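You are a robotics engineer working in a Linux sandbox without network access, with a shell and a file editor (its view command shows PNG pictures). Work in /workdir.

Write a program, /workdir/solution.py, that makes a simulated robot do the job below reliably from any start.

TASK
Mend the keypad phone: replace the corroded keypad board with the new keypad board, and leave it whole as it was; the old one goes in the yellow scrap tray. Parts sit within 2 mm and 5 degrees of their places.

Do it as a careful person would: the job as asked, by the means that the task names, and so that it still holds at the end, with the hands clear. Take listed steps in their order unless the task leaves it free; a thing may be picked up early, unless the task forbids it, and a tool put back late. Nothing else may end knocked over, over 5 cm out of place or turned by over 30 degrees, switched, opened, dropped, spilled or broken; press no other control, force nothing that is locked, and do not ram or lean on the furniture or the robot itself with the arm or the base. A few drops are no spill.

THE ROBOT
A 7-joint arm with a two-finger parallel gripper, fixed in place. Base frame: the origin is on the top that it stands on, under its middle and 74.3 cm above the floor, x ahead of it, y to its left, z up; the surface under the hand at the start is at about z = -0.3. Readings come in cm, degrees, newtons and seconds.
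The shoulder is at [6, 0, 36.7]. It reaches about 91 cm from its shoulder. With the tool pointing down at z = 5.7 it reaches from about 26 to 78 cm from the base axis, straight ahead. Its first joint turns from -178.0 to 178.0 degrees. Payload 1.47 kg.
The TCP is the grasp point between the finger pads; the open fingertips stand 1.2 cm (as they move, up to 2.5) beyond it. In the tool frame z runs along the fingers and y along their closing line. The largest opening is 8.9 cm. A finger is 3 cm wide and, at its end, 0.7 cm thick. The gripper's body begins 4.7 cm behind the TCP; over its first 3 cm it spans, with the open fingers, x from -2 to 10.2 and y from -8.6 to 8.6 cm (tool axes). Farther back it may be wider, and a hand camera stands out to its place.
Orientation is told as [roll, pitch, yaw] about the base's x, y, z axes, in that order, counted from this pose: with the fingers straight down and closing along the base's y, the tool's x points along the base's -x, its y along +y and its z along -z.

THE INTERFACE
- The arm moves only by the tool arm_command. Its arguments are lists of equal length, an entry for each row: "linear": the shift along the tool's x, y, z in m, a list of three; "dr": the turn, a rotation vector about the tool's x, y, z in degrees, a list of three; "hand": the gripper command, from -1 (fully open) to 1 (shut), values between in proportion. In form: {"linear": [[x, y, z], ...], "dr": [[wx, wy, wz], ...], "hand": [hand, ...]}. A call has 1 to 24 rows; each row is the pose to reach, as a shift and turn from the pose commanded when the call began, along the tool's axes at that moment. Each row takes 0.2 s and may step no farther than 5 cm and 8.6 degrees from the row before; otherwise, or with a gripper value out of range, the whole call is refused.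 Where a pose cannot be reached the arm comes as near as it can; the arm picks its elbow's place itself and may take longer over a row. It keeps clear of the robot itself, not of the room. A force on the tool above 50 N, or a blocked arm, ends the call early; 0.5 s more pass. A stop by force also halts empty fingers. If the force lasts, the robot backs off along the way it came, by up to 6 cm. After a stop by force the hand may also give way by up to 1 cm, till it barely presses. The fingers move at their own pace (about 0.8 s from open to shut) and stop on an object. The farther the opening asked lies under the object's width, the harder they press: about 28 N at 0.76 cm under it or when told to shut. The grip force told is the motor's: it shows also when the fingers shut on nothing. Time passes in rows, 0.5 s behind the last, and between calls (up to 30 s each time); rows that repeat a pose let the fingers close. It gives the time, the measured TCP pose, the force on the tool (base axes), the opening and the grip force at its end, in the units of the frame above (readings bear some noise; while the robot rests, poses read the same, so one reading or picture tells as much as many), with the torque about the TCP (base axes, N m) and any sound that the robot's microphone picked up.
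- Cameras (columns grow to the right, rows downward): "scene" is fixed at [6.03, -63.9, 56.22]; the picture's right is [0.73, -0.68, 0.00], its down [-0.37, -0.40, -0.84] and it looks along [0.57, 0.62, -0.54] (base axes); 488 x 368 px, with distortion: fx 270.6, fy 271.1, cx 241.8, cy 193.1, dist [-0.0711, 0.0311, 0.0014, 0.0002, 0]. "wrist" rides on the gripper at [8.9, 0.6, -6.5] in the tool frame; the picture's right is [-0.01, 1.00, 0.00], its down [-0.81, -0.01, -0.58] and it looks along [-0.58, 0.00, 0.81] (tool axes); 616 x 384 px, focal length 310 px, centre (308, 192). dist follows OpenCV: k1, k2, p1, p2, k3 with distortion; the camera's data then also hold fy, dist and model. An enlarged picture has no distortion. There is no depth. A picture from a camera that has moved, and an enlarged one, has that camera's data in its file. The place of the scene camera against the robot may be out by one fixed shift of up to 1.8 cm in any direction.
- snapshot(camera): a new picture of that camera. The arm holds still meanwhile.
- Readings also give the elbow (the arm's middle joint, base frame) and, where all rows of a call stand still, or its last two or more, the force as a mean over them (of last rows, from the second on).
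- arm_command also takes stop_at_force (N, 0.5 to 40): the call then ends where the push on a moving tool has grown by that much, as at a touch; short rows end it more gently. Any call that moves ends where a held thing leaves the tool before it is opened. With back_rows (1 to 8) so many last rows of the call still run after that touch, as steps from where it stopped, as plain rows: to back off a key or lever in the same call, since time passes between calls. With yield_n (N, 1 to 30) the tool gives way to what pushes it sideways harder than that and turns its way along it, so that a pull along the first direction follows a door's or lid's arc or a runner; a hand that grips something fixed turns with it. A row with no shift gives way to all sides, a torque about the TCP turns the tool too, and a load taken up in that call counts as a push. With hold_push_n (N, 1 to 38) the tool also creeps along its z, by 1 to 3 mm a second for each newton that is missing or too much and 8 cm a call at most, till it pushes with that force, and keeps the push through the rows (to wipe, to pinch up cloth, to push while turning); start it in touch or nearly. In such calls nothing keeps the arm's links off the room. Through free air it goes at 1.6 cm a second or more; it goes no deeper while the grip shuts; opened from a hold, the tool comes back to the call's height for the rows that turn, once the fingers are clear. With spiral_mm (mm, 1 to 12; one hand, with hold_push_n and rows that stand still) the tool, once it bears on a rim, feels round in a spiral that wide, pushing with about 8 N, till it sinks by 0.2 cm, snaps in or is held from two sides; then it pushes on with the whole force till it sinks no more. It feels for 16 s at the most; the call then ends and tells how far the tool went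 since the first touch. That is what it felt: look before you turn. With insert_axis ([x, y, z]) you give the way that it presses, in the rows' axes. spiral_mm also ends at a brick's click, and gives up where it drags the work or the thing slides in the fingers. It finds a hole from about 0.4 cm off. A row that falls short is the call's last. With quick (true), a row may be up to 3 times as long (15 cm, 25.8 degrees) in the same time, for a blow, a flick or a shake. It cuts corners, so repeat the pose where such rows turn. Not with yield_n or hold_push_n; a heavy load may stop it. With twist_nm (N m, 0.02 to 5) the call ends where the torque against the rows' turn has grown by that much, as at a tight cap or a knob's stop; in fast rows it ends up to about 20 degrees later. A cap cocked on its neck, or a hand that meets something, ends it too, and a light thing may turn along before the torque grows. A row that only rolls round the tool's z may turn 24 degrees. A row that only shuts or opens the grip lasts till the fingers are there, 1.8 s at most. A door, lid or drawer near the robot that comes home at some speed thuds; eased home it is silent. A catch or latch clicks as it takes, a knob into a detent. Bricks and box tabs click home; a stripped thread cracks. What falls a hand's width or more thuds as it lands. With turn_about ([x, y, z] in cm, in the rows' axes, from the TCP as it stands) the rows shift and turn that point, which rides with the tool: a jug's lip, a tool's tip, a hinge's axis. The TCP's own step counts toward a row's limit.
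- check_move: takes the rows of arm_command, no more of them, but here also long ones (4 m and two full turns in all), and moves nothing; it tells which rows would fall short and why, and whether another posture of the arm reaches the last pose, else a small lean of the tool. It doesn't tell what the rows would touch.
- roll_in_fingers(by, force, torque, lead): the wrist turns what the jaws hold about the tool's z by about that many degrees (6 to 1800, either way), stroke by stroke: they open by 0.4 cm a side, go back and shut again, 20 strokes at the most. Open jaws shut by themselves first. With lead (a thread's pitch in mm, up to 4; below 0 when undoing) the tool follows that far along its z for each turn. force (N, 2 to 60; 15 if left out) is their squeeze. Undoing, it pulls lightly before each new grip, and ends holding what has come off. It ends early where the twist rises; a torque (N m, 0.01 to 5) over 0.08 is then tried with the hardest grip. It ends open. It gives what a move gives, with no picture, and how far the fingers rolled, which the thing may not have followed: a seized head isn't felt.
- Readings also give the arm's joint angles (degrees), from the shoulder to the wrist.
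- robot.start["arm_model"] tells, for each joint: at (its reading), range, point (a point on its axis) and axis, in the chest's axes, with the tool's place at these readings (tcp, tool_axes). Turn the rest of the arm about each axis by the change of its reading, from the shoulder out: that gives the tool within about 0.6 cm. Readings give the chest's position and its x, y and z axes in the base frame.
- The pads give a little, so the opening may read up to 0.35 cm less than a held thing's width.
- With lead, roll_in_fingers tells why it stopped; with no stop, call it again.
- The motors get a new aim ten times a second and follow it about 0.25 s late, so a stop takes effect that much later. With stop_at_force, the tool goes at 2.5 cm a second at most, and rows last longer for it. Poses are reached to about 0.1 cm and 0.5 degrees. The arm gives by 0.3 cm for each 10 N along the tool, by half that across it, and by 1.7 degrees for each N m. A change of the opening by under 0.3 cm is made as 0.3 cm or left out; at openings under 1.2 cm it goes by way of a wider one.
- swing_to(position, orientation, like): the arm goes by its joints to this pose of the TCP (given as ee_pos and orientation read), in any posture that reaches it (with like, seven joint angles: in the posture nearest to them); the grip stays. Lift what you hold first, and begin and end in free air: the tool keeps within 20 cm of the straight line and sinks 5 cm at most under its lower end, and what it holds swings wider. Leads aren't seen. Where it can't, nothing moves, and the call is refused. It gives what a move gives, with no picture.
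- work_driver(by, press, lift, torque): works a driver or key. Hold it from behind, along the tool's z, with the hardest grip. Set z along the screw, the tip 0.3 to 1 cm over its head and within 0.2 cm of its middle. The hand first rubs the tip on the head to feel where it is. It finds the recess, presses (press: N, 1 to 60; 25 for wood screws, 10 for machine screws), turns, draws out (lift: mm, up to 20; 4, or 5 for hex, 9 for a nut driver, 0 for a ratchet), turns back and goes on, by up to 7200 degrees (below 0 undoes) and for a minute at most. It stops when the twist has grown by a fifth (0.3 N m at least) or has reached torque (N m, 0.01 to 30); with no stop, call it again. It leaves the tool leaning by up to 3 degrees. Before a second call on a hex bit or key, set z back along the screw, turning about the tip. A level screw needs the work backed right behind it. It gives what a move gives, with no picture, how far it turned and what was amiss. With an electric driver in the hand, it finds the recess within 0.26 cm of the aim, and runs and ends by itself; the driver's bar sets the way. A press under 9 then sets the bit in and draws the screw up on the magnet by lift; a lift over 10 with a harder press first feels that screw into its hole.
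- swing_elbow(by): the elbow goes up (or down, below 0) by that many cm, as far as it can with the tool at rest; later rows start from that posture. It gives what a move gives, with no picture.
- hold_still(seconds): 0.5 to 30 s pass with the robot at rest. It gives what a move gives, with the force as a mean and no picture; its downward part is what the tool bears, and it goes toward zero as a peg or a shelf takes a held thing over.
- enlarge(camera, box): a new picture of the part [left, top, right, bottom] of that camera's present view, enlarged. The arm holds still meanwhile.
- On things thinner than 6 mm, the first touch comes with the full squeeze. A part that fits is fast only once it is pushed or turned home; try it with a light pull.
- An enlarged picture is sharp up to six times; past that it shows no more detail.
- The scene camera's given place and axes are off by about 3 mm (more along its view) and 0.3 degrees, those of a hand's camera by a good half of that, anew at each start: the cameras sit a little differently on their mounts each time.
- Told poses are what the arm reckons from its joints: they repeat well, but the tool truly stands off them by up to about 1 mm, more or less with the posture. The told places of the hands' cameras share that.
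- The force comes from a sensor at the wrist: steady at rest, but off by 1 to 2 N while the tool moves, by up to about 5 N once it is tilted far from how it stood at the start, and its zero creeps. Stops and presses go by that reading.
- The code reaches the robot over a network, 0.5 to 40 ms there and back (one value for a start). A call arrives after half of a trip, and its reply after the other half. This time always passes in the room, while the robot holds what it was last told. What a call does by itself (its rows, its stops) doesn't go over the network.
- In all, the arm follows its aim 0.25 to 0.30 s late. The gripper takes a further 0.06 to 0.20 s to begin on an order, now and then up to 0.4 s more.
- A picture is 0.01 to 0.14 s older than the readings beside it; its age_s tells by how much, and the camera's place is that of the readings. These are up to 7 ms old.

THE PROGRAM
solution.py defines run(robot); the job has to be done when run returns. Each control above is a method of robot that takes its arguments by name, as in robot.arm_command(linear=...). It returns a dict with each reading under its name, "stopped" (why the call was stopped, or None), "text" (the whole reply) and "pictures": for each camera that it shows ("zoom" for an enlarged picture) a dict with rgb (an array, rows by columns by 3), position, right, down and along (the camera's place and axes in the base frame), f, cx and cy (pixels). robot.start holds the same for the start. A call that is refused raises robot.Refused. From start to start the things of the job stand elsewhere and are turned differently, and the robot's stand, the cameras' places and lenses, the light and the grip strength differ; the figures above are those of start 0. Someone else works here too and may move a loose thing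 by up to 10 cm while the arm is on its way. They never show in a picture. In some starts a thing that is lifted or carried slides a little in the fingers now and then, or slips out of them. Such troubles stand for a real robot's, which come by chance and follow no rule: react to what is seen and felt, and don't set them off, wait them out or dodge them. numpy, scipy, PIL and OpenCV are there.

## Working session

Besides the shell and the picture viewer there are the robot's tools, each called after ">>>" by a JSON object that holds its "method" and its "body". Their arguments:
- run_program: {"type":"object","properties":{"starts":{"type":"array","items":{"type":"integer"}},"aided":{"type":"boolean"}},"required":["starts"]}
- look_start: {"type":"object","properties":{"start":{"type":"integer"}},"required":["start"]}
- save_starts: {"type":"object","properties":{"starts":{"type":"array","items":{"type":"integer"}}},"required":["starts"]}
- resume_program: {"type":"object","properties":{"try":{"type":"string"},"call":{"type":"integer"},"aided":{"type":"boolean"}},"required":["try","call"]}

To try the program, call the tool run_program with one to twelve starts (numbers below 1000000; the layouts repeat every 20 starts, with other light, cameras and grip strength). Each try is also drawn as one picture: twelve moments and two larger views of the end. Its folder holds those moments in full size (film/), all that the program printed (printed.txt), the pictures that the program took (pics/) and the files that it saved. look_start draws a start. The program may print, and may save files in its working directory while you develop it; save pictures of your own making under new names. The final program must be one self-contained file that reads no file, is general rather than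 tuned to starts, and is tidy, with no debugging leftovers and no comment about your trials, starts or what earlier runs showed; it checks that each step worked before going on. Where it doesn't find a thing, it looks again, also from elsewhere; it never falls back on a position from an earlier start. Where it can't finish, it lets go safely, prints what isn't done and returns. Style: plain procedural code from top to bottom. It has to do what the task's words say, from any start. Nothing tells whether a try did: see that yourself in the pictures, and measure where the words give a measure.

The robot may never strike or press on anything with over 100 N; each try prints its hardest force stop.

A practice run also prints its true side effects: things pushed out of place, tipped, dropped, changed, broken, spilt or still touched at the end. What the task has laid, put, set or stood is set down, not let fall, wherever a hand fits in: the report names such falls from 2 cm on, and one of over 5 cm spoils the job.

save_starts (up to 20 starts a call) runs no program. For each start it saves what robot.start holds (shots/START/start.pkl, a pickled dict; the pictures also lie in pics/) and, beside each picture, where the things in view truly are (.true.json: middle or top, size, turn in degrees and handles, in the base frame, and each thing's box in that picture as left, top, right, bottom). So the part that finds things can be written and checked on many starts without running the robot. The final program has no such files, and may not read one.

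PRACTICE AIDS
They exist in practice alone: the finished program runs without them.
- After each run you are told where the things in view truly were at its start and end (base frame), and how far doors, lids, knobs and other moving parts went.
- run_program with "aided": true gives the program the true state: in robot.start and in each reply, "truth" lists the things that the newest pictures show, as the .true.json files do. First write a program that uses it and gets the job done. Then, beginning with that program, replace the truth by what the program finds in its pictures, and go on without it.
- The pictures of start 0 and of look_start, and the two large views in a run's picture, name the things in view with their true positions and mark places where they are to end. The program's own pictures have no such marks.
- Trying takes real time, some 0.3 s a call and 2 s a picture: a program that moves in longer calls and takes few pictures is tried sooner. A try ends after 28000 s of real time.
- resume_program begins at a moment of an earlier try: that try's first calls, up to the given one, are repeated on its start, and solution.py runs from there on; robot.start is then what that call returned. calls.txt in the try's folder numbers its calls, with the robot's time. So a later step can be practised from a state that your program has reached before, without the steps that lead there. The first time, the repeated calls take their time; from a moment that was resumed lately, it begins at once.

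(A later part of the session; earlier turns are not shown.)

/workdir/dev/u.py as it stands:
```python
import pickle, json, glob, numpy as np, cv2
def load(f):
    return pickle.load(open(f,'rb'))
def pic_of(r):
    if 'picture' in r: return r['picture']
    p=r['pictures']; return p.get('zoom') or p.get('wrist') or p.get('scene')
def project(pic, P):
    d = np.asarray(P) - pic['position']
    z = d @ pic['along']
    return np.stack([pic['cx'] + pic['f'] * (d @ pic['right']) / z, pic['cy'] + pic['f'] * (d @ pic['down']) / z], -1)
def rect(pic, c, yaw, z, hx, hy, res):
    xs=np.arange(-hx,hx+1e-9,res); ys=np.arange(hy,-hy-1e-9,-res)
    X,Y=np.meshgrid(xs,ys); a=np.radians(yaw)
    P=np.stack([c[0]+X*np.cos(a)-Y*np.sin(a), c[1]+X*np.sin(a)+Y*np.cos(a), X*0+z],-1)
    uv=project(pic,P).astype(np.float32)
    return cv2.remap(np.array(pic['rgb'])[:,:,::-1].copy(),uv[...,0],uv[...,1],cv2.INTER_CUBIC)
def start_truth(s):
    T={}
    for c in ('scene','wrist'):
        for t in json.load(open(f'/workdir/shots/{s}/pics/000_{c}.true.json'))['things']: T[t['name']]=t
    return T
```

>>> {"method": "run_program", "body": {"starts": [0,2,4,6,8,9,12,16], "aided": true}}

```text
start 0: the program ran to its end; ended at 470 s after 369 calls; force stops 0; side effects: none; picture: runs/049_start0/film.png
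truly, at the start (base frame, cm): new keypad board middle [64.6, 26.2, 1.1], turned -6.0 degrees; rubber keymat middle [48.1, 23.6, 2.5], turned -6.0 degrees; red front shell middle [45.3, 23.8, 2.2], turned -6.0 degrees; yellow scrap tray top [52.1, 10.1, 0.1], turned 15.0 degrees; spare parts mat middle [26.5, 26.6, 0.2], turned -6.0 degrees; keypad phone leaflet middle [47.9, 49.7, 13.8], turned -6.0 degrees
truly, at the end (base frame, cm): new keypad board middle [64.6, 26.2, 1.1], turned -6.0 degrees; oblong earpiece middle [40.7, 24.2, 2.4], turned -6.0 degrees; small display middle [43.3, 24.0, 2.4], turned -6.0 degrees; white dome sheet middle [48.1, 23.5, 2.2], turned -6.0 degrees; rubber keymat middle [15.1, 27.5, 0.7], turned -2.0 degrees; red front shell middle [19.4, 34.6, 1.4], turned -6.0 degrees; corroded keypad board middle [45.3, 23.8, 2.3], turned -6.0 degrees; yellow scrap tray top [52.1, 10.1, 0.1], turned 15.0 degrees; camera bezel middle [12.6, 27.5, 1.0], turned 0.0 degrees; selfie camera middle [11.8, 22.5, 1.0], turned -6.0 degrees; loudspeaker box middle [7.0, 28.1, 1.1], turned -6.0 degrees; small camera module middle [6.6, 23.0, 1.1], turned -6.0 degrees; small parts mat middle [7.1, 28.5, 0.3], turned -6.0 degrees; spare parts mat middle [26.5, 26.6, 0.2], turned -6.0 degrees; large camera module middle [1.2, 23.5, 1.1], turned -6.0 degrees; keypad phone leaflet middle [47.9, 49.7, 13.8], turned -6.0 degrees
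Stopped: the keymat could not be put in its place. Not done: take the phone apart, scrap the old board, rebuild it on the new board, close the shell.

start 2: the program ran to its end; ended at 2363 s after 1862 calls; force stops 1, the hardest at 50 N; side effects: none; picture: runs/049_start2/film.png
truly, at the start (base frame, cm): new keypad board middle [31.5, -3.5, 1.1], turned -141.0 degrees; rubber keymat middle [42.3, 10.9, 2.7], turned -138.0 degrees; red front shell middle [44.5, 12.9, 2.3], turned -138.0 degrees; yellow scrap tray top [22.1, 6.6, 0.0], turned -116.0 degrees; keypad phone leaflet middle [62.1, -6.6, 12.8], turned -139.0 degrees; circuit board mat middle [33.8, -6.4, 0.2], turned -141.0 degrees
truly, at the end (base frame, cm): rubber keymat middle [42.3, 10.9, 2.7], turned -139.0 degrees; red front shell middle [44.5, 12.9, 2.3], turned -139.0 degrees; corroded keypad board middle [22.1, 6.6, 0.3], turned -117.0 degrees; yellow scrap tray top [22.1, 6.6, 0.0], turned -116.0 degrees; circuit board mat middle [33.8, -6.4, 0.2], turned -141.0 degrees; yellow scrap tray middle [22.1, 6.6, 0.8], turned -116.0 degrees; keypad phone leaflet middle [62.1, -6.6, 12.8], turned -139.0 degrees; spare parts mat middle [59.3, 24.7, 0.2], turned -138.0 degrees
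The phone is mended and the corroded board is in the scrap tray.

start 4: the program ran to its end; ended at 2871 s after 2235 calls; force stops 0; side effects: none; picture: runs/049_start4/film.png
truly, at the start (base frame, cm): new keypad board middle [68.7, 28.7, 0.9], turned -1.0 degrees; rubber keymat middle [48.3, 24.7, 2.4], turned -1.0 degrees; red front shell middle [45.6, 24.7, 2.1], turned -1.0 degrees; yellow scrap tray top [60.2, 16.4, 0.0], turned 10.0 degrees; yellow scrap tray middle [60.2, 16.4, 0.6], turned 10.0 degrees
truly, at the end (base frame, cm): rubber keymat middle [48.3, 24.7, 2.3], turned -1.0 degrees; red front shell middle [45.6, 24.7, 2.1], turned -1.0 degrees; corroded keypad board middle [60.3, 16.3, 0.2], turned 10.0 degrees; yellow scrap tray top [60.3, 16.4, 0.0], turned 10.0 degrees; yellow scrap tray middle [60.3, 16.4, 0.6], turned 10.0 degrees; circuit board mat middle [68.7, 31.7, 0.2], turned 1.0 degrees; keypad phone leaflet middle [48.0, 52.2, 12.0], turned -1.0 degrees; spare parts mat middle [26.7, 26.1, 0.2], turned -1.0 degrees
The phone is mended and the corroded board is in the scrap tray.

start 6: the program ran to its end; ended at 2417 s after 1925 calls; force stops 0; side effects: none; picture: runs/049_start6/film.png
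truly, at the start (base frame, cm): new keypad board middle [26.8, -6.6, 1.1], turned -139.0 degrees; rubber keymat middle [38.6, 6.6, 2.4], turned -140.0 degrees; red front shell middle [40.6, 8.3, 2.1], turned -140.0 degrees; yellow scrap tray top [25.9, 10.2, 0.0], turned -137.0 degrees; yellow scrap tray middle [25.9, 10.2, 0.7], turned -137.0 degrees; spare parts mat middle [55.7, 19.9, 0.2], turned -140.0 degrees; circuit board mat middle [29.1, -9.2, 0.2], turned -139.0 degrees; selfie camera middle [62.6, 33.9, 1.0], turned -140.0 degrees; camera bezel middle [66.1, 29.3, 0.9], turned -140.0 degrees
truly, at the end (base frame, cm): new keypad board middle [40.6, 8.3, 2.1], turned -140.0 degrees; small display middle [36.3, 21.2, -0.2], turned -140.0 degrees; white dome sheet middle [52.8, 17.9, 0.8], turned -139.0 degrees; rubber keymat middle [58.4, 22.7, 1.0], turned -139.0 degrees; red front shell middle [60.8, 14.1, 1.2], turned -140.0 degrees; corroded keypad board middle [32.3, 12.4, 0.2], turned -136.0 degrees; yellow scrap tray top [32.1, 12.3, 0.0], turned -136.0 degrees; yellow scrap tray middle [32.1, 12.3, 0.7], turned -136.0 degrees; spare parts mat middle [55.7, 19.9, 0.2], turned -140.0 degrees; circuit board mat middle [29.1, -9.2, 0.2], turned -139.0 degrees; keypad phone leaflet middle [59.8, -10.9, 13.7], turned -140.0 degrees; small parts mat middle [70.6, 32.5, 0.2], turned -140.0 degrees; narrow cover plate middle [73.9, 27.3, 0.9], turned -140.0 degrees
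Stopped: the earpiece could not be put in its place. Not done: rebuild it on the new board, close the shell.

start 8: the program ran to its end; ended at 1050 s after 770 calls; force stops 0; side effects: none; picture: runs/049_start8/film.png
truly, at the start (base frame, cm): new keypad board middle [64.9, 32.1, 1.1], turned 8.0 degrees; rubber keymat middle [47.8, 26.5, 2.5], turned 3.0 degrees; red front shell middle [45.0, 26.4, 2.2], turned 3.0 degrees; yellow scrap tray top [63.7, 10.3, 0.0], turned 19.0 degrees; copper heat plate middle [11.5, 31.7, 0.9], turned 3.0 degrees; camera bezel middle [11.5, 25.4, 0.9], turned 3.0 degrees; link ribbon middle [5.9, 37.1, 1.0], turned 3.0 degrees; spare parts mat middle [25.9, 26.5, 0.2], turned 3.0 degrees; selfie camera middle [11.5, 19.9, 1.0], turned 3.0 degrees; small parts mat middle [6.5, 25.6, 0.2], turned 3.0 degrees; keypad phone leaflet middle [43.6, 53.1, 12.4], turned 2.0 degrees; bare phone chassis middle [-14.0, 23.6, 1.2], turned 3.0 degrees; smartphone leaflet middle [-15.3, 50.9, 12.4], turned 3.0 degrees
truly, at the end (base frame, cm): new keypad board middle [53.6, 29.1, 1.8], turned 15.0 degrees; oblong earpiece middle [40.3, 18.7, -0.2], turned -178.0 degrees; small display middle [40.6, 13.6, -0.2], turned 2.0 degrees; white dome sheet middle [29.8, 26.3, 0.8], turned 3.0 degrees; rubber keymat middle [22.4, 25.9, 1.0], turned 3.0 degrees; red front shell middle [25.6, 34.2, 1.2], turned 3.0 degrees; corroded keypad board middle [63.8, 10.3, 0.3], turned 18.0 degrees; yellow scrap tray top [63.7, 10.3, 0.0], turned 19.0 degrees; yellow scrap tray middle [63.7, 10.3, 0.7], turned 19.0 degrees; circuit board mat middle [64.5, 35.3, 0.3], turned 8.0 degrees; keypad phone leaflet middle [43.6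, 53.1, 12.4], turned 2.0 degrees
Stopped: the new board was not found. Not done: rebuild it on the new board, close the shell.

start 9: the program ran to its end; ended at 3034 s after 2260 calls; force stops 0; side effects: none; picture: runs/049_start9/film.png
truly, at the start (base frame, cm): new keypad board middle [32.2, -7.2, 1.4], turned -137.0 degrees; rubber keymat middle [41.2, 6.9, 2.9], turned -137.0 degrees; red front shell middle [43.2, 8.8, 2.6], turned -137.0 degrees; yellow scrap tray top [24.6, 10.4, 0.4], turned -156.0 degrees; yellow scrap tray middle [24.6, 10.4, 1.1], turned -156.0 degrees; spare parts mat middle [57.7, 21.2, 0.6], turned -137.0 degrees; circuit board mat middle [34.6, -9.7, 0.5], turned -137.0 degrees; keypad phone leaflet middle [59.8, -12.7, 13.9], turned -135.0 degrees; camera bezel middle [67.6, 31.2, 1.3], turned -137.0 degrees
truly, at the end (base frame, cm): new keypad board middle [43.2, 8.9, 2.7], turned -137.0 degrees; oblong earpiece middle [46.7, 12.1, 2.7], turned 43.0 degrees; small display middle [44.8, 10.3, 2.7], turned -137.0 degrees; white dome sheet middle [41.1, 6.9, 2.6], turned -137.0 degrees; rubber keymat middle [57.6, 21.8, 1.1], turned -137.0 degrees; red front shell middle [62.9, 15.7, 1.6], turned -137.0 degrees; corroded keypad board middle [25.1, 10.5, 0.6], turned -156.0 degrees; yellow scrap tray top [24.3, 10.6, 0.4], turned -154.0 degrees; yellow scrap tray middle [24.3, 10.6, 1.1], turned -154.0 degrees; spare parts mat middle [57.7, 21.2, 0.6], turned -137.0 degrees; keypad phone leaflet middle [59.8, -12.7, 13.9], turned -135.0 degrees; circuit board mat middle [34.6, -9.7, 0.5], turned -137.0 degrees
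Stopped: the keymat was not found. Not done: rebuild it on the new board, close the shell.

start 12: the program ran to its end; ended at 1888 s after 1552 calls; force stops 0; side effects: kp old board was dropped, not set down; picture: runs/049_start12/film.png
truly, at the start (base frame, cm): new keypad board middle [42.3, -1.8, 1.4], turned -137.0 degrees; rubber keymat middle [52.3, 10.8, 2.6], turned -136.0 degrees; red front shell middle [54.1, 12.6, 2.3], turned -136.0 degrees; yellow scrap tray top [28.5, 9.0, 0.2], turned -140.0 degrees; yellow scrap tray middle [28.5, 9.0, 0.9], turned -140.0 degrees; spare parts mat middle [68.4, 25.2, 0.5], turned -136.0 degrees
truly, at the end (base frame, cm): new keypad board middle [42.3, -1.8, 1.4], turned -137.0 degrees; oblong earpiece middle [52.4, 21.5, 0.0], turned 45.0 degrees; small display middle [49.0, 25.0, 0.0], turned -136.0 degrees; white dome sheet middle [65.5, 22.8, 1.2], turned -135.0 degrees; rubber keymat middle [71.1, 28.4, 1.3], turned -135.0 degrees; red front shell middle [73.5, 20.3, 1.5], turned -135.0 degrees; corroded keypad board middle [70.9, 4.8, 0.1], turned -139.0 degrees; yellow scrap tray top [28.5, 9.0, 0.2], turned -140.0 degrees; keypad phone leaflet middle [71.7, -10.0, 12.2], turned -142.0 degrees; spare parts mat middle [68.4, 25.2, 0.5], turned -136.0 degrees; circuit board mat middle [44.7, -4.4, 0.5], turned -137.0 degrees; small parts mat middle [82.4, 38.8, 0.5], turned -136.0 degrees; wide cover plate middle [89.8, 38.0, 1.1], turned -136.0 degrees
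Stopped: the old board could not be put in its place. Not done: scrap the old board, rebuild it on the new board, close the shell.

start 16: the program ran to its end; ended at 1560 s after 1160 calls; force stops 0; side effects: none; picture: runs/049_start16/film.png
truly, at the start (base frame, cm): new keypad board middle [72.5, -22.7, 0.8], turned -40.0 degrees; rubber keymat middle [60.1, -14.1, 2.2], turned -44.0 degrees; red front shell middle [58.2, -12.3, 1.9], turned -44.0 degrees; yellow scrap tray top [61.2, -33.5, -0.2], turned -42.0 degrees
truly, at the end (base frame, cm): new keypad board middle [72.5, -22.7, 0.8], turned -40.0 degrees; oblong earpiece middle [49.4, -14.3, -0.4], turned 137.0 degrees; small display middle [46.2, -18.0, -0.4], turned -44.0 degrees; white dome sheet middle [47.5, -1.2, 0.7], turned -43.0 degrees; rubber keymat middle [42.4, 3.6, 0.9], turned -44.0 degrees; red front shell middle [50.0, 6.6, 1.1], turned -44.0 degrees; corroded keypad board middle [61.7, -24.8, -0.4], turned -49.0 degrees; yellow scrap tray top [61.2, -33.5, -0.2], turned -42.0 degrees; yellow scrap tray middle [61.2, -33.5, 0.5], turned -42.0 degrees; circuit board mat middle [74.8, -20.0, 0.0], turned -40.0 degrees
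Stopped: the old board was not found. Not done: scrap the old board, rebuild it on the new board, close the shell.
```

```bash
cd /workdir && dev/S 049; bash dev/L 049_start0 | tail -n 60
```

```text
049_start0 fron>1 REACH SLIP REACH REACH REACH REACH REACH SOUGHT REACH REACH REACH REACH REACH REACH REACH REACH REACH REACH REACH REACH REACH REACH REACH REACH REACH REACH REACH REACH REACH REACH REACH REACH REACH REACH REACH REACH REACH REACH REACH REACH REACH REACH REACH REACH REACH REACH REACH REACH REACH REACH REACH REACH REACH REACH REACH REACH REACH REACH REACH REACH REACH REACH | Stopped: the keymat could not be put in its 
049_start2 fron>1 keym>1 dome>2 DROP SOUGHT disp>2 DROP SOUGHT ROLL ROLL earp>5 DROP SOUGHT SLIP old>2 REACH DROP SOUGHT new<2 DROP SOUGHT earp<4 DROP SOUGHT SOUGHT disp<4 b dome<6 keym<1 fron<1 P12:0.12 P20:0.14 P28:0.00 | The phone is mended and the corroded board i
049_start4 REACH fron>1 keym>1 dome>3 DROP disp>2 SOUGHT DROP SOUGHT earp>2 DROP SOUGHT old>3 REACH DROP DRAG new<8 SOUGHT DROP SOUGHT earp<4 DROP SOUGHT BLK disp<4 dome<1 keym<1 fron<1 P12:0.08 P20:-0.03 | The phone is mended and the corroded board i
049_start6 fron>1 keym>1 dome>3 DROP SOUGHT disp>2 DROP SOUGHT BLK DRAG ROLL ROLL earp>7 DROP SOUGHT BLK old>3 REACH DROP SOUGHT new<2 DROP SOUGHT DRAG BLK DRAG BLK BLK DRAG BLK BLK BLK | Stopped: the earpiece could not be put in it
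049_start8 fron>1 keym>1 dome>3 DROP SOUGHT disp>2 DROP SOUGHT earp>2 DROP DRAG old>3 DROP | Stopped: the new board was not found. Not do
049_start9 fron>1 keym>1 dome>2 DROP SOUGHT disp>2 DROP SOUGHT BLK SOUGHT DRAG ROLL earp>7 DROP SOUGHT SOUGHT DRAG SOUGHT DRAG REACH SLIP old>5 DROP SOUGHT new<2 DROP SOUGHT earp<4 DROP SOUGHT disp<2 dome<1 UNSEEN | Stopped: the keymat was not found. Not done:
049_start12 fron>1 keym>1 dome>2 DROP SOUGHT disp>2 DROP SOUGHT ROLL SOUGHT DRAG SOUGHT SOUGHT earp>6 SOUGHT DRAG BLK BLK BLK BLK DRAG BLK BLK BLK | Stopped: the old board could not be put in i
049_start16 REACH fron>1 UP keym>3 dome>3 DROP SOUGHT disp>2 DROP SOUGHT ROLL ROLL earp>5 DROP | Stopped: the old board was not found. Not do
[293|75] REACH [16.14, 24.85, 11.57] [.0, .3, -65.4] F [-.1, -.2, .4] gap 8.89 grip .1 ['out of reach, approached as far as the arm can: ro']
[296|76] REACH [16.14, 24.85, 11.57] [.0, .3, -65.4] F [-.1, .0, .4] gap 8.89 grip .0 ['out of reach, approached as far as the arm can: ro']
[298|77] measure keymat 3 [.571 -.008 -.272 10.132] .27 free [-. . -. -.002 24.334 -.958] .95 bow .0
[298|77] LOCATE keymat [-. . -. -.001 .002 .006] .95 True .5
[298|77] TRUE rubber keymat [15.1, 27.5, .7] [4.6, 3.8, .5] -2.0 24 [-.3, 1.8]
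[298|77] TRANSFER keymat rest 7 [.372 .082 -.331 3.562 24.334 -.958] False
[299|77] REACH [16.14, 24.85, 11.57] [.0, .3, -65.4] F [-.2, .0, .5] gap 8.89 grip .0 ['out of reach, approached as far as the arm can: ro']
[300|77] REACH [16.14, 24.85, 11.57] [.0, .3, -65.4] F [.2, -.2, .6] gap 8.89 grip .1 ['out of reach, approached as far as the arm can: ro']
[303|78] REACH [16.14, 24.85, 11.57] [.0, .3, -65.4] F [.1, -.2, .5] gap 8.89 grip .1 ['out of reach, approached as far as the arm can: ro']
[306|79] REACH [16.14, 24.85, 11.57] [.0, .3, -65.4] F [.0, -.1, .3] gap 8.89 grip .0 ['out of reach, approached as far as the arm can: ro']
[308|80] measure keymat 3 [.428 .021 -.104 8.287] .27 free [-. . .001 .006 24.334 -.959] .95 bow .0
[308|80] LOCATE keymat [-.001 . .001 .005 -.001 -.004] .95 True .5
[308|80] TRUE rubber keymat [15.1, 27.5, .7] [4.6, 3.8, .5] -2.0 24 [-.3, 1.8]
[308|80] TRANSFER keymat rest 8 [.372 .083 -.33 3.568 24.334 -.959] False
[309|80] REACH [16.14, 24.85, 11.57] [.0, .3, -65.4] F [.0, -.1, .5] gap 8.89 grip .0 ['out of reach, approached as far as the arm can: ro']
[310|80] REACH [16.14, 24.85, 11.57] [.0, .3, -65.4] F [.0, -.2, .6] gap 8.89 grip .0 ['out of reach, approached as far as the arm can: ro']
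[313|81] REACH [16.14, 24.85, 11.57] [.0, .3, -65.4] F [.1, -.1, .5] gap 8.89 grip .0 ['out of reach, approached as far as the arm can: ro']
[316|82] REACH [16.14, 24.85, 11.57] [.0, .3, -65.4] F [.1, .0, .6] gap 8.89 grip .1 ['out of reach, approached as far as the arm can: ro']
[318|83] measure keymat 3 [.428 .024 -.096 8.34] .27 free [. . . -.002 24.334 -.954] .95 bow .0
[318|83] LOCATE keymat [. . . -.002 . .006] .95 True .5
[318|83] TRUE rubber keymat [15.1, 27.5, .7] [4.6, 3.8, .5] -2.0 24 [-.3, 1.8]
[318|83] TRANSFER keymat rest 9 [.372 .083 -.33 3.566 24.334 -.954] False
[319|83] REACH [16.14, 24.85, 11.57] [.0, .3, -65.4] F [.0, -.1, .7] gap 8.89 grip .0 ['out of reach, approached as far as the arm can: ro']
[320|83] REACH [16.14, 24.85, 11.57] [.0, .3, -65.4] F [-.2, -.1, .5] gap 8.89 grip .0 ['out of reach, approached as far as the arm can: ro']
[323|84] REACH [16.14, 24.85, 11.57] [.0, .3, -65.4] F [.1, .0, .2] gap 8.89 grip .2 ['out of reach, approached as far as the arm can: ro']
[326|85] REACH [16.14, 24.85, 11.57] [.0, .3, -65.4] F [.0, .0, .6] gap 8.89 grip .0 ['out of reach, approached as far as the arm can: ro']
[328|86] measure keymat 3 [.574 -.013 -.285 10.197] .27 free [-. -. -. -.004 24.335 -.963] .95 bow .0
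[328|86] LOCATE keymat [-. -. -. -.004 .001 -.007] .95 True .5
[328|86] TRUE rubber keymat [15.1, 27.5, .7] [4.6, 3.8, .5] -2.0 24 [-.3, 1.8]
[328|86] TRANSFER keymat rest 10 [.372 .082 -.33 3.562 24.335 -.963] False
[329|86] REACH [16.14, 24.85, 11.57] [.0, .3, -65.4] F [.0, -.1, .4] gap 8.89 grip .0 ['out of reach, approached as far as the arm can: ro']
[330|86] REACH [16.14, 24.85, 11.57] [.0, .3, -65.4] F [.0, .0, .4] gap 8.89 grip .2 ['out of reach, approached as far as the arm can: ro']
[333|87] REACH [16.14, 24.85, 11.57] [.0, .3, -65.4] F [.1, -.1, .4] gap 8.89 grip .1 ['out of reach, approached as far as the arm can: ro']
[336|88] REACH [16.14, 24.85, 11.57] [.0, .3, -65.4] F [.1, -.1, .5] gap 8.89 grip .2 ['out of reach, approached as far as the arm can: ro']
[338|89] measure display 3 [.024 -.01 .037 -.038] .93 free [.081 -.023 .009 -.093 -.091 -.04] .94 bow .0
[338|89] CHECK [.024 -.01 .037 -.038 -.001 -.] .93
[339|89] REACH [16.14, 24.85, 11.57] [.0, .3, -65.4] F [.0, -.2, .6] gap 8.89 grip .1 ['out of reach, approached as far as the arm can: ro']
[342|90] REACH [16.14, 24.85, 11.57] [.0, .3, -65.4] F [-.1, .0, .3] gap 8.89 grip .1 ['out of reach, approached as far as the arm can: ro']
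[345|91] REACH [16.14, 24.85, 11.57] [.0, .3, -65.4] F [-.1, .2, .4] gap 8.89 grip .1 ['out of reach, approached as far as the arm can: ro']
[347|92] measure keymat 3 [.428 .023 -.098 8.309] .28 free [. -. -.001 .008 24.327 -.964] .95 bow .0
[347|92] LOCATE keymat [.001 -. -.001 .007 -.009 -.004] .95 True .5
[347|92] TRUE rubber keymat [15.1, 27.5, .7] [4.6, 3.8, .5] -2.0 24 [-.3, 1.8]
[347|92] TRANSFER keymat rest 11 [.373 .082 -.331 3.569 24.327 -.964] False
[348|92] REACH [16.14, 24.85, 11.57] [.0, .3, -65.4] F [.1, -.2, .4] gap 8.89 grip .0 ['out of reach, approached as far as the arm can: ro']
[349|92] REACH [16.14, 24.85, 11.57] [.0, .3, -65.4] F [.0, -.1, .5] gap 8.89 grip .1 ['out of reach, approached as far as the arm can: ro']
[352|93] REACH [16.14, 24.85, 11.57] [.0, .3, -65.4] F [-.2, -.1, .4] gap 8.89 grip .1 ['out of reach, approached as far as the arm can: ro']
[355|94] REACH [16.14, 24.85, 11.57] [.0, .3, -65.4] F [.2, .1, .3] gap 8.89 grip .1 ['out of reach, approached as far as the arm can: ro']
[357|95] measure keymat 3 [.429 .014 -.122 8.25] .27 free [-. -. .001 .001 24.329 -.956] .95 bow .0
[357|95] LOCATE keymat [-.001 -. . .001 .003 .008] .95 True .5
[357|95] TRUE rubber keymat [15.1, 27.5, .7] [4.6, 3.8, .5] -2.0 24 [-.3, 1.8]
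[357|95] TRANSFER keymat rest 12 [.372 .082 -.331 3.57 24.329 -.956] False
[358|95] REACH [16.14, 24.85, 11.57] [.0, .3, -65.4] F [.0, -.1, .3] gap 8.89 grip .1 ['out of reach, approached as far as the arm can: ro']
[359|95] REACH [16.14, 24.85, 11.57] [.0, .3, -65.4] F [.1, -.1, .4] gap 8.89 grip .1 ['out of reach, approached as far as the arm can: ro']
[362|96] REACH [16.14, 24.85, 11.57] [.0, .3, -65.4] F [.0, .2, .2] gap 8.89 grip .0 ['out of reach, approached as far as the arm can: ro']
[365|97] REACH [16.14, 24.85, 11.57] [.0, .3, -65.4] F [-.1, .0, .4] gap 8.89 grip .0 ['out of reach, approached as far as the arm can: ro']
[367|98] measure keymat 3 [.428 .018 -.111 8.227] .27 free [. -. -. -. 24.326 -.961] .95 bow .0
[367|98] LOCATE keymat [.001 -. -. -. -.003 -.005] .95 True .5
[367|98] TRUE rubber keymat [15.1, 27.5, .7] [4.6, 3.8, .5] -2.0 24 [-.3, 1.8]
[367|98] TRANSFER keymat rest 13 [.373 .082 -.331 3.57 24.326 -.961] False
[368|98] REACH [16.14, 24.85, 11.57] [.0, .3, -65.4] F [-.1, -.2, .3] gap 8.89 grip .0 ['out of reach, approached as far as the arm can: ro']
```

```bash
cd /workdir && bash dev/L 049_start0 | head -n 70; sed -n 1,400p runs/049_start0/calls.txt | head -n 5
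```

```text
[8|3] hunt phone .69 .63 [45.79 23.348 1.8 175.833]
[10|4] hunt phone .69 .85 [45.262 23.645 1.8 -5.667]
[16|5] cal .78 [45.44 23.711 1.422 -5.487 .076 -.023]
[19|6] cal .89 [45.429 23.697 1.446 -5.463 .04 -.071]
[22|7] cal .9 [45.204 23.561 1.452 -5.426 .043 -.257]
[25|8] cal .94 [45.225 23.547 1.443 -5.435 .043 -.377]
[28|9] cal .9 [45.071 23.794 1.476 -5.467 .041 -.169]
[31|10] cal .93 [45.106 23.789 1.477 -5.481 .005 -.103]
[34|11] cal .9 [45.338 23.935 1.458 -5.412 .161 .104]
[37|12] cal .95 [45.325 23.948 1.431 -5.38 .186 .32]
[43|12] felt [44.55, 23.81, 5.14] [-.1, .0, -5.2] F [.7, .4, .6] gap 3.29 grip .1 []
[44|12] CAL [45.259 23.752 1.578 -5.435 .035 .01] .9994901596971479 [.031 -.055 -.181 -.039 -.021 .085] touch .1388823274036941
[50|14] hunt spare mat .47 .37 [60.279 33.956 .787 -12.847]
[52|15] hunt spare mat .44 .33 [59.044 33.417 .787 -3.117]
[54|16] hunt spare mat .42 .46 [34.137 25.877 .787 -5.274]
[60|18] hunt spare mat .57 .79 [18.537 27.222 .787 -5.943]
[66|20] hunt scrap tray .96 .98 [51.999 10.125 -.382 15.137]
[70|22] hunt new board .53 .91 [64.559 26.145 .717 -5.435]
[83|25] measure new board 3 [.037 .001 .081 .109] .67 free [.019 .005 .119 .079 .34 .215] .72 bow .0
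[83|25] LOCATE new board [.037 .001 .081 .109 . .] .67 True .3
[83|25] TRUE new keypad board [64.6, 26.2, 1.1] [10.4, 4.0, .5] -6.0 0 [.9, 1.4]
[92|28] measure front shell 3 [-.007 .014 -.021 .013] .78 free [-.016 .014 -.013 .044 .214 .114] .81 bow .0
[92|28] LOCATE front shell [-.007 .014 -.021 .013 .001 .] .78 True .9
[92|28] TRUE red front shell [45.3, 23.8, 2.2] [11.2, 4.7, .9] -6.0 0 [1.8, 2.7]
[92|28] TRANSFER front shell rest 0 [26.93 -8.083 .919 .521 .001 .] False
[99|28] miss [-.003 .004 .002 -.078 .099 .1] [6.7, 34.8, 21.1, 127.8, -32.0, 22.5, -120.1]
[100|28] grip .008 -.008 [45.25, 23.76, 4.19] [.1, .1, -5.5] F [-.1, -.3, .6] gap 4.69 grip 23.9 []
[103|29] measure front shell 1 [.007 -.015 -. .072] .86 free [.013 -.015 -.011 .064 .007 .069] .88 bow .0
[103|29] below 0
[103|29] up [45.28, 23.76, 5.29] [.1, .1, -5.5] F [.3, .2, .0] gap 4.69 grip 23.1 []
[103|29] TRUE red front shell [45.3, 23.8, 3.3] [11.2, 4.7, .9] -5.0 0 [2.9, 3.8]
[109|30] measure front shell 1 [-.001 -.012 -. .146] .9 free [.01 -.014 -.014 .152 -.056 -.076] .91 bow .0
[109|30] below 0
[110|30] hover [-.012 -.042 1.149 -.058 .002 .1] [42.2, 25.3, 19.5, 145.6, -38.5, 13.1, -76.3]
[111|30] down [19.3, 34.57, 3.43] [.1, .1, -6.1] F [.5, .3, .8] gap 4.69 grip 23.6 ['stopped in row 12: the force on the tool changed b']
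[112|30] at [.007 -.03 .159 -.058 .002 .1]
[123|33] measure front shell 3 [.043 -.035 .049 .038] .53 free [-.002 -.035 .074 -.006 1.085 -.246] .78 bow .0
[123|33] LOCATE front shell [-.002 -.035 .074 -.006 1.085 -.246] .78 True .9
[123|33] TRUE red front shell [19.4, 34.6, 1.4] [11.2, 4.7, .9] -6.0 1 [.8, 1.9]
[123|33] TRANSFER front shell rest 1 [-.002 -.035 .074 -.006 1.085 -.246] True
[132|36] measure keymat 3 [-.048 .005 .041 -.052] .78 free [-.057 .005 .048 -.009 .674 .135] .8 bow .0
[132|36] LOCATE keymat [-.048 .005 .041 -.052 . .] .78 True .5
[132|36] TRUE rubber keymat [48.1, 23.6, 2.5] [4.6, 3.8, .5] -6.0 0 [2.3, 2.8]
[132|36] TRANSFER keymat rest 0 [33.528 -.339 1.396 .456 . .] False
[141|36] rehearsed 2 3.183 3.18
[146|36] miss [.023 .011 .007 .086 -.1 -.2] [5.3, 36.1, 21.7, 123.0, -30.4, 26.0, -123.7]
[147|36] grip .018 -.003 [48.16, 23.49, 4.93] [-.2, -.1, -5.4] F [.3, .3, .4] gap 3.25 grip .1 []
[149|37] measure display 1 [-.011 .014 -. -.115] .75 free [.022 .005 -.056 -.028 .135 .08] .92 bow .0
[152|38] measure display 1 [.007 -.011 -. .114] .85 free [.019 -.015 -.032 .127 .106 -.228] .92 bow .0
[155|39] measure display 1 [-.001 .002 -. .081] .82 free [.017 -.003 -.041 .123 .15 -.04] .92 bow .0
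[158|40] measure keymat 1 [-.627 -.014 . .011] .37 free [.087 -.011 -.344 .11 3.296 .123] .58 bow .0
[158|40] below .85
[158|40] up [48.11, 23.5, 6.03] [-.2, -.1, -5.4] F [.0, -.2, .3] gap 3.18 grip .0 []
[158|40] TRUE rubber keymat [48.0, 23.5, 2.5] [4.6, 3.8, .5] -5.0 0 [2.3, 2.8]
[158|40] PICK FAILED keymat 
[170|43] measure keymat 3 [.043 -.02 -.06 .212] .82 free [.042 -.02 -.06 .215 .242 -.095] .82 bow .0
[170|43] LOCATE keymat [.043 -.02 -.06 .212 -. -.] .82 True .5
[170|43] TRUE rubber keymat [48.1, 23.5, 2.5] [4.6, 3.8, .5] -5.0 0 [2.3, 2.8]
[170|43] TRANSFER keymat rest 1 [33.571 -.359 1.366 .668 . -.] False
[176|43] rehearsed 1 3.183 3.18
[182|43] miss [.003 -.008 -.013 -.025 -. .] [4.3, 36.6, 22.6, 122.8, -31.2, 26.3, -123.4]
[183|43] grip .018 .027 [48.2, 23.46, 4.91] [.0, .1, -5.3] F [.4, .2, 1.4] gap 3.25 grip .3 []
[185|44] measure display 1 [-.003 -.004 -. .008] .83 free [.012 -.009 -.036 .006 .101 -.163] .92 bow .0
[188|45] measure display 1 [-.012 -.016 -. -.075] .81 free [.008 -.022 -.047 -.038 -.065 -.174] .91 bow .0
[191|46] measure display 1 [-.017 .005 -. -.084] .84 free [.001 . -.04 -.057 -.026 -.16] .92 bow .0
[194|47] measure keymat 1 [.02 -.011 . .045] .9 free [.021 -.011 .001 .055 -.211 -.01] .91 bow .0
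[194|47] below .26
[194|47] up [48.18, 23.46, 5.95] [.0, .0, -5.3] F [.2, .1, .8] gap 3.25 grip .1 []
[194|47] TRUE rubber keymat [48.1, 23.5, 3.6] [4.6, 3.8, .5] -5.0 0 [3.3, 3.8]
[196|47] REACH [15.13, 27.26, 5.12] [-.1, -.1, -5.8] F [.0, .0, .4] gap 3.25 grip .0 ['out of reach, approached as far as the arm can: ro']
1 1.0 s hold_still
2 1.1 s snapshot
3 2.2 s arm_command
4 4.7 s swing_to
5 5.7 s hold_still
```

```bash
cd /workdir && for r in runs/04[2-9]_*; do echo -n "$(basename $r): "; grep -h "hunt spare" $r/log.txt | sed 's/  */ /g; s/\[ /[/g' | awk '{printf "%s/%s%s,%s ", $5,$6,$7,$8}'; echo; done | cut -c1-220; cat src/d_shapes.py; cat src/e_vision.py
```

```text
042_start0: 0.47/0.36[60.392,33.985 0.46/0.34[58.983,33.373 0.44/0.46[34.16,25.928 0.6/0.9[26.413,26.65 
042_start1: 0.56/0.74[64.873,34.441 
042_start16: 0.44/0.29[42.65,35.207 0.42/0.33[67.021,15.445 0.42/0.91[45.13,1.45 
042_start2: 0.75/0.95[59.321,24.775 
042_start4: 0.61/0.79[26.692,26.042 
042_start6: 0.81/0.9[55.683,19.994 
042_start8: 0.67/0.81[26.199,26.42 
042_start9: 0.8/0.93[57.644,21.186 
043_start8: 
044_start8: 
045_start8: 
046_start8: 
047_start8: 
048_start0: 0.46/0.33[59.068,33.313 0.42/0.35[60.448,33.967 0.42/0.45[34.245,25.858 0.6/0.9[26.466,26.611 
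048_start16: 0.46/0.92[45.145,1.416 
048_start2: 0.73/0.95[59.176,24.635 
048_start4: 0.59/0.79[26.631,26.073 
049_start0: 0.47/0.37[60.279,33.956 0.44/0.33[59.044,33.417 0.42/0.46[34.137,25.877 0.57/0.79[18.537,27.222 
049_start12: 0.64/0.89[68.466,25.366 
049_start16: 0.53/0.92[45.102,1.41 
049_start2: 0.74/0.95[59.253,24.71 
049_start4: 0.61/0.79[26.728,26.098 
049_start6: 0.86/0.88[55.722,20.013 
049_start8: 0.66/0.78[26.057,26.494 
049_start9: 0.77/0.94[57.624,21.337 

# ---------------------------------------------------------------- edge models

def outline(x, y, z, length, width, corner=0.0, sign=0, wall=0.0, limit=99.0, pitch=0.16):
    """Points round a level, rounded rectangle: x, y, z, outward normal, sign, wall, limit.

    sign is 1 where the inside is brighter, -1 where it is darker and 0 where that varies. Where
    a side faces the camera, its foot, a wall's height lower, is the edge that shows. An edge is
    hidden if its side faces the camera by a slope over limit (away from it, for a limit below 0).
    """
    rows = []
    half = np.array([length, width]) / 2
    for quarter, normal in enumerate(np.array([(1, 0), (0, 1), (-1, 0), (0, -1)])):
        along = normal[::-1] * [-1, 1]
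        straight = abs(along @ half) - max(corner, 0.05)
        count = int(round(2 * straight / pitch))
        for index in range(count):
            shift = straight * ((2 * index + 1) / count - 1)
            rows.append(np.r_[normal * half + along * shift, normal])
        count = int(round(np.pi / 2 * corner / pitch))
        for index in range(count):
            angle = np.pi / 2 * (quarter + (index + 0.5) / count)
            out = np.array([np.cos(angle), np.sin(angle)])
            rows.append(np.r_[(normal + along) * (half - corner) + corner * out, out])
    return np.array([(x + px, y + py, z, nx, ny, sign, wall, limit) for px, py, nx, ny in rows])


def disc(x, y, z, radius, sign):
    return outline(x, y, z, 2 * radius, 2 * radius, radius, sign)


def scaled(model, scale, across=None):
    return model * [scale, across or scale, scale, 1, 1, 1, scale, 1]


def bowed(model, rise):
    """The model arched across its width, as a soft part is in the jaws."""
    arch = rise * np.cos(np.pi / 2 * model[:, 1] / model[:, 1].max())
    return model + np.outer(arch, [0, 0, 1, 0, 0, 0, 0, 0])


def key_grid(x):
    return [(x + 0.8 * row, 1.1 * column) for row in range(-2, 3) for column in (-1, 0, 1)]


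def shell_model():
    return np.vstack([outline(0, 0, 0.93, 11.2, 4.7, 0.53), outline(-2.2, 0, 0.95, 3.38, 2.98),
                      outline(-4.65, 0, 0.95, 0.16, 1.19), outline(2.94, 0, 0.95, 4.07, 3.36)])


def keymat_model():
    base = outline(0, 0, 0.14, 4.6, 3.8, 0.06, wall=0.09)
    return np.vstack([outline(x, y, 0.45, 0.748, 1.04, 0.06, 1, limit=0.12)
                      for x, y in key_grid(0.2)] + [base[base[:, 0] < 2.0]])


def dome_model():
    return np.vstack([disc(x, y, 0.11, 0.25, 0) for x, y in key_grid(0.2)]
                     + [outline(0, 0, 0.08, 4.6, 3.81, 0, 1, wall=0.04)])


def display_model():
    return np.vstack([outline(-0.2, 0, 0.35, 3.4, 3.0, 0, -1), outline(1.86, 0, 0.35, 0.49, 1.8),
                      outline(0, 0, 0.33, 4.21, 3.4, 0.1, limit=0.01)])


def earpiece_model():
    return np.vstack([outline(0, 0, 0.35, 0.365, 1.0, 0.07, 1, pitch=0.08),
                      outline(0, 0, 0.32, 0.7, 1.41, 0.13, -1, wall=0.28, pitch=0.08)])


def dark_block(length, width, height, corner):
    """The edge model and size of the earpiece with a plain face up; its ends count as its sides."""
    sides, ends = (outline(0, 0, height, length, width, corner, -1, height - 0.04, pitch=side / 16)
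                   for side in (width, length))
    model = np.vstack([sides[np.abs(sides[:, 3]) > 0.7], ends[np.abs(ends[:, 4]) > 0.7]])
    return model, (length, width, height)


def board_model():
    brackets = outline(-2.0, 0, 0.32, 4.42, 3.65, 0, 1, wall=0.2)
    at_corners = (np.abs(brackets[:, 0] + 2.0) > 1.66) & (np.abs(brackets[:, 1]) > 1.27)
    return np.vstack([outline(0, 0, 0.1, 10.38, 4.0, 0.2, wall=0.03), brackets[at_corners],
                      outline(-4.64, 0, 0.265, 0.87, 1.61, 0, 1, wall=0.14)])


def contacts_model():
    return np.vstack([disc(x, y, 0.12, 0.265, 1) for x, y in key_grid(2.95)])


def mat_model():
    pads = [outline(x, -0.33, 0, 3.32, 2.78, 0.5, 1) for x in (-3.75, 3.75)]
    bars = [outline(x, 7.7, 0, 0.77, 5.42, 0.1, 1) for x in (-3.75, 3.75)]
    return np.vstack(pads + bars + [outline(-2.76, -7.95, 0, 3.14, 2.39, 0.5, 1),
                                    outline(3.95, -7.95, 0, 0.45, 1.1, 0, 1)])


def tray_model():
    return np.vstack([outline(0, 0, 2.15, 13.9, 8.46, 0.8, wall=1.9),
                      outline(0, 0, 2.2, 13.4, 7.9, 0.6, pitch=0.4)])

# ---------------------------------------------------------------- matching models to pictures

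def project(view, points):
    local = apply(np.linalg.inv(view["camera"]), points)
    return view["centre"] + view["f"] * local[..., :2] / np.maximum(local[..., 2:], 0.5)


def camera_pose(picture):
    frame = pose(*picture["position"])
    axes = np.c_[picture["right"], picture["down"], picture["along"]]
    frame[:3, :3] = Rotation.from_matrix(axes).as_matrix()
    return frame


def make_view(picture, hand, gap, mount):
    """A picture with its camera's pose and a mask of what the fingers leave free."""
    rgb = np.asarray(picture["rgb"], np.float32)
    view = {"rgb": rgb, "smooth": cv2.GaussianBlur(rgb, (0, 0), 0.8),
            "camera": hand @ mount, "hand": hand, "f": picture["f"],
            "centre": np.array([picture["cx"], picture["cy"]]) - 0.5,
            "free": np.ones(rgb.shape[:2], np.float32)}
    tip = -tip_length(gap)
    for side in (-1, 1):
        for thick, low in ((0.8, tip - 0.05), (1.5, tip + 1.4), (4.0, tip + 3.0)):
            corners = [(x, side * (gap / 2 + y), z) for x in (-1.7, 1.7)
                       for y in (-0.04, thick) for z in (low, 4.0)]
            hull = cv2.convexHull(project(view, apply(hand, corners)).astype(np.int32))
            cv2.fillConvexPoly(view["free"], hull, 0.0)
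    view["free"][[0, 1, -2, -1], :] = view["free"][:, [0, 1, -2, -1]] = 0
    return view


def sample(image, pixels):
    pixels = pixels.astype(np.float32)
    return cv2.remap(image, pixels[..., 0], pixels[..., 1], cv2.INTER_LINEAR)


def plan_view(view, frame, half, cell):
    """The picture laid into a pose's x-y plane, rows along y, and where it is valid."""
    ticks = np.arange(-int(half / cell), int(half / cell) + 1) * cell
    x, y = np.meshgrid(ticks, ticks)
    pixels = project(view, apply(frame, np.stack([x, y, 0 * x], -1)))
    per_cell = cell * view["f"] / np.linalg.norm(view["camera"][:3, 3] - frame[:3, 3])
    image = cv2.GaussianBlur(view["rgb"], (0, 0), max(0.5, 0.35 * per_cell))
    return sample(image, pixels), sample(view["free"], pixels) > 0.99


def seen_edges(model, frame, view):
    """A model's edge points as this view shows them, and which of them are in sight."""
    eye = apply(np.linalg.inv(frame), view["camera"][:3, 3])
    points = model[:, :3].copy()
    towards = eye - points
    facing = (towards[:, :2] * model[:, 3:5]).sum(1) / np.abs(towards[:, 2])
    points[:, 2] -= np.where(facing > 0, model[:, 6], 0.0)
    return points, facing * np.sign(model[:, 7]) < np.abs(model[:, 7])


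def search(view, model, guess, reach, swing, cell, count=1):
    """The best matches of a model in the plane of a guess, within a reach and a turn."""
    top = np.median(model[:, 2])
    radius = np.hypot(model[:, 0], model[:, 1]).max() + 0.5
    rim = int(radius / cell) + 1
    plane = guess @ pose(z=top)
    image, valid = plan_view(view, plane, (rim + int(reach / cell) + 1.5) * cell, cell)
    image = cv2.GaussianBlur(image, (0, 0), 0.8)
    valid = cv2.erode(valid.astype(np.uint8), np.ones((5, 5), np.uint8)).astype(np.float32)
    gx, gy = (cv2.Sobel(image, cv2.CV_32F, a, 1 - a) / 8 for a in (1, 0))
    bx, by = (cv2.Sobel(image.max(2), cv2.CV_32F, a, 1 - a) / 8 for a in (1, 0))
    xx, yy, xy = (gx * gx).mean(2), (gy * gy).mean(2), (gx * gy).mean(2)
    signed = valid / np.sqrt(bx * bx + by * by + FAINT_EDGE ** 2)
    either = valid / (xx + yy + FAINT_EDGE ** 2)
    field = np.dstack([bx * signed, by * signed, (xx - yy) * either, 2 * xy * either])
    eye = apply(np.linalg.inv(plane), view["camera"][:3, 3])
    steps = int(np.ceil(swing / min(6.0, np.degrees(1.5 * cell / radius))))
    found = []
    for yaw in np.linspace(-swing, swing, 2 * steps + 1):
        turn = pose(yaw=yaw)
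        points, shown = seen_edges(model, guess @ turn, view)
        points = apply(turn, points[shown] - [0, 0, top])
        flat = eye[:2] + (points[:, :2] - eye[:2]) * eye[2] / (eye[2] - points[:, 2:])
        col, row = np.clip(np.round(flat / cell).astype(int) + rim, 0, 2 * rim).T
        nx, ny = (model[shown, 3:5] @ turn[:2, :2].T).T
        sign = model[shown, 5]
        marks = np.c_[-sign * nx, -sign * ny, (sign == 0) * (nx * nx - ny * ny),
                      (sign == 0) * 2 * nx * ny, np.ones(len(sign))]
        stamp = np.zeros((2 * rim + 1, 2 * rim + 1, 5), np.float32)
        np.add.at(stamp, (row, col), marks)
        in_sight = cv2.matchTemplate(valid, stamp[..., 4].copy(), cv2.TM_CCORR)
        score = cv2.matchTemplate(field, stamp[..., :4].copy(), cv2.TM_CCORR)
        score /= np.maximum(in_sight, 0.6 * len(sign))
        for _ in range(count):
            _, best, _, (u, v) = cv2.minMaxLoc(score)
            middle = (len(score) - 1) / 2
            found.append((best, guess @ pose((u - middle) * cell, (v - middle) * cell, 0, yaw)))
            cv2.circle(score, (u, v), 5, -1.0, -1)
    matches = []
    for best, frame in sorted(found, key=lambda match: -match[0]):
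        apart = (offset(other, frame) for _, other in matches)
        if all(np.hypot(*step[:2]) + abs(step[5]) * radius > 6 * cell for step in apart):
            matches.append((best, frame))
            if len(matches) == count:
                break
    return matches


def edge_errors(view, model, frame, window):
    """Look across each model edge, by up to a window, for the edge in the picture.

    Gives the model points in sight, how far off each is (cm, across the line of sight), how
    that changes as the point moves (base axes), and how clear its edge is (0 to 1).
    """
    points, shown = seen_edges(model, frame, view)
    world = apply(frame, points)
    pixels = project(view, world)
    shown &= sample(view["free"], pixels[None])[0] > 0.99
    if not shown.any():
        return np.zeros((0, 3)), np.zeros(0), np.zeros((0, 3)), np.zeros(0)
    model, points, world, pixels = model[shown], points[shown], world[shown], pixels[shown]
    slopes = np.stack([project(view, world + 1e-3 * axis) - pixels for axis in np.eye(3)], 2) * 1e3
    outward = np.einsum("nij,nj->ni", slopes, model[:, 3:5] @ frame[:3, :2].T)
    along = np.einsum("nij,nj->ni", slopes, (model[:, [4, 3]] * [-1, 1]) @ frame[:3, :2].T)
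    along /= np.linalg.norm(along, axis=1, keepdims=True)
    across = along[:, ::-1] * [1, -1]
    across *= np.sign((across * outward).sum(1, keepdims=True))
    per_cm = view["f"] / np.linalg.norm(world.mean(0) - view["camera"][:3, 3])
    half = max(2.0, window * per_cm)
    ticks = np.arange(-int(2 * half) - 3, int(2 * half) + 4) / 2
    lines = pixels[:, None] + ticks[:, None] * across[:, None]
    profile = np.mean([sample(view["smooth"], lines + shift * along[:, None])
                       for shift in np.linspace(-0.03, 0.03, 3) * per_cm], 0)
    change = profile[:, :-2] - profile[:, 2:]
    darker = profile[:, :-2].max(2) - profile[:, 2:].max(2)
    strength = np.sqrt((change ** 2).mean(2)) * (darker * model[:, 5:6] >= 0)
    before, middle, after = strength[:, :-2], strength[:, 1:-1], strength[:, 2:]
    ticks = ticks[2:-2]
    peaks = (middle > before) & (middle >= after) & (sample(view["free"], lines)[:, 2:-2] > 0.99)
    best = np.argmax(peaks * np.sqrt(middle) * np.exp(-0.7 * (ticks / half) ** 2), 1)
    at = np.arange(len(best)), best
    bend = np.minimum(before[at] - 2 * middle[at] + after[at], -1e-6)
    error = ticks[best] + np.clip(0.25 * (before[at] - after[at]) / bend, -0.25, 0.25)
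    clear = peaks[at] * np.clip(middle[at] / FAINT_EDGE - 0.4, 0, 1)
    return points, error / per_cm, np.einsum("ni,nij->nj", across, slopes) / per_cm, clear


def pose_slopes(points, slopes, frame):
    local = slopes @ frame[:3, :3]
    return np.c_[local, np.cross(points, local)]


def robust_step(slopes, errors, clear, window, drift, spread):
    """Least squares that discounts stray edges and holds on to a prior."""
    step = np.zeros(len(spread))
    for width in np.array([1.0, 0.6, 0.4, 0.3]) * window:
        weight = clear / (1 + ((errors - slopes @ step) / width) ** 2) ** 2 / window ** 2
        normal = slopes.T @ (slopes * weight[:, None]) + np.diag(spread ** -2.0)
        step = np.linalg.solve(normal, slopes.T @ (weight * errors) - drift / spread ** 2)
    return step


def fit(views, model, start, spread, window=0.15):
    """Refine a pose on one or more views; the score is the share of edges that are found."""
    spread = np.r_[spread[:3], np.radians(spread[3:])]
    frame = start
    for width in np.geomspace(window, TIGHT, 6):
        parts = [edge_errors(view, model, frame, width) for view in views]
        points, errors, slopes, clear = map(np.concatenate, zip(*parts))
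        slopes = pose_slopes(points, slopes, frame)
        step = robust_step(slopes, errors, clear, width, offset(start, frame), spread)
        frame = frame @ nudge(step)
    due = sum(seen_edges(model, frame, view)[1].sum() for view in views)
    hits = clear * np.exp(-((errors - slopes @ step) / (0.6 * TIGHT)) ** 2)
    return frame, hits.sum() / max(len(hits), 0.4 * due)


def calibrate(views, model, frame, scale, mount):
    """Solve for a thing's pose and size together with the camera's pose on the hand."""
    spread = np.array([5, 5, 5, 0.003, 0.003, 1, 0.2, 0.3, 0.3, 0.3, 0.006, 0.006, 0.006])
    correction = np.eye(4)
    own = [view["found"] for view in views]
    for width in np.geomspace(0.2, TIGHT, 8):
        rows = []
        for view, first in zip(views, own):
            view["camera"] = view["hand"] @ mount @ correction
            seen = frame if first is None else first
            points, errors, slopes, clear = edge_errors(view, scaled(model, scale), seen, width)
            world = apply(frame, points)
            errors = errors + ((apply(seen, points) - world) * slopes).sum(1)
            in_camera = apply(np.linalg.inv(view["camera"]), world)
            growth = (slopes * (world - frame[:3, 3])).sum(1) / scale
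            rows.append((np.c_[pose_slopes(points, slopes, frame), growth,
                               -pose_slopes(in_camera, slopes, view["camera"])], errors, clear))
        drift = np.r_[offset(level(frame), frame), scale - 1, offset(np.eye(4), correction)]
        width = width if own[0] is None else 0.6
        step = robust_step(*map(np.concatenate, zip(*rows)), width, drift, spread)
        frame, scale = frame @ nudge(step), scale + step[6]
        correction = correction @ nudge(step[7:])
        own = [None] * len(views)
    return frame, scale, mount @ correction
```

```bash
cd /workdir && ls runs/049_start0/pics | head -50; cat dev/pm.py; cd dev; python pm.py 049_start0 2 1 '*016*png' '*017*png' '*018*png' '*019*png' '*013*png' '*012*png'
```

```text
000_scene.json
000_scene.png
000_wrist.json
000_wrist.png
002_wrist.json
002_wrist.png
007_wrist.json
007_wrist.png
009_zoom.json
009_zoom.png
012_zoom.json
012_zoom.png
020_zoom.json
020_zoom.png
024_zoom.json
024_zoom.png
028_zoom.json
028_zoom.png
032_zoom.json
032_zoom.png
036_zoom.json
036_zoom.png
040_zoom.json
040_zoom.png
044_zoom.json
044_zoom.png
048_zoom.json
048_zoom.png
063_wrist.json
063_wrist.png
066_zoom.json
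066_zoom.png
069_zoom.json
069_zoom.png
072_zoom.json
072_zoom.png
077_wrist.json
077_wrist.png
079_zoom.json
079_zoom.png
084_wrist.json
084_wrist.png
086_zoom.json
086_zoom.png
088_wrist.json
088_wrist.png
091_zoom.json
091_zoom.png
099_zoom.json
099_zoom.png
import sys,cv2,numpy as np,glob
from u import *
R,cols,sc=sys.argv[1],int(sys.argv[2]),float(sys.argv[3])
fs=[f for p in sys.argv[4:] for f in sorted(glob.glob(f'/workdir/runs/{R}*/*{p}.pkl'))]
w,h=int(616*sc),int(384*sc)
M=np.zeros(((len(fs)+cols-1)//cols*h,cols*w,3),np.uint8)
for k,f in enumerate(fs):
    i=cv2.resize(np.array(pic_of(load(f))['rgb'])[:,:,::-1],(w,h),interpolation=cv2.INTER_CUBIC if sc>1 else cv2.INTER_AREA)
    cv2.putText(i,f.split('/')[-1][:-4],(3,14),0,0.5,(255,0,255),1)
    M[k//cols*h:k//cols*h+h,k%cols*w:k%cols*w+w]=i
cv2.imwrite('/workdir/pics/m.png',M)Traceback (most recent call last):
  File "/workdir/dev/pm.py", line 11, in <module>
    cv2.imwrite('/workdir/pics/m.png',M)
    ~~~~~~~~~~~^^^^^^^^^^^^^^^^^^^^^^^^^
cv2.error: OpenCV(4.12.0) /io/opencv/modules/imgcodecs/src/loadsave.cpp:1146: error: (-215:Assertion failed) !_img.empty() in function 'imwrite'
```

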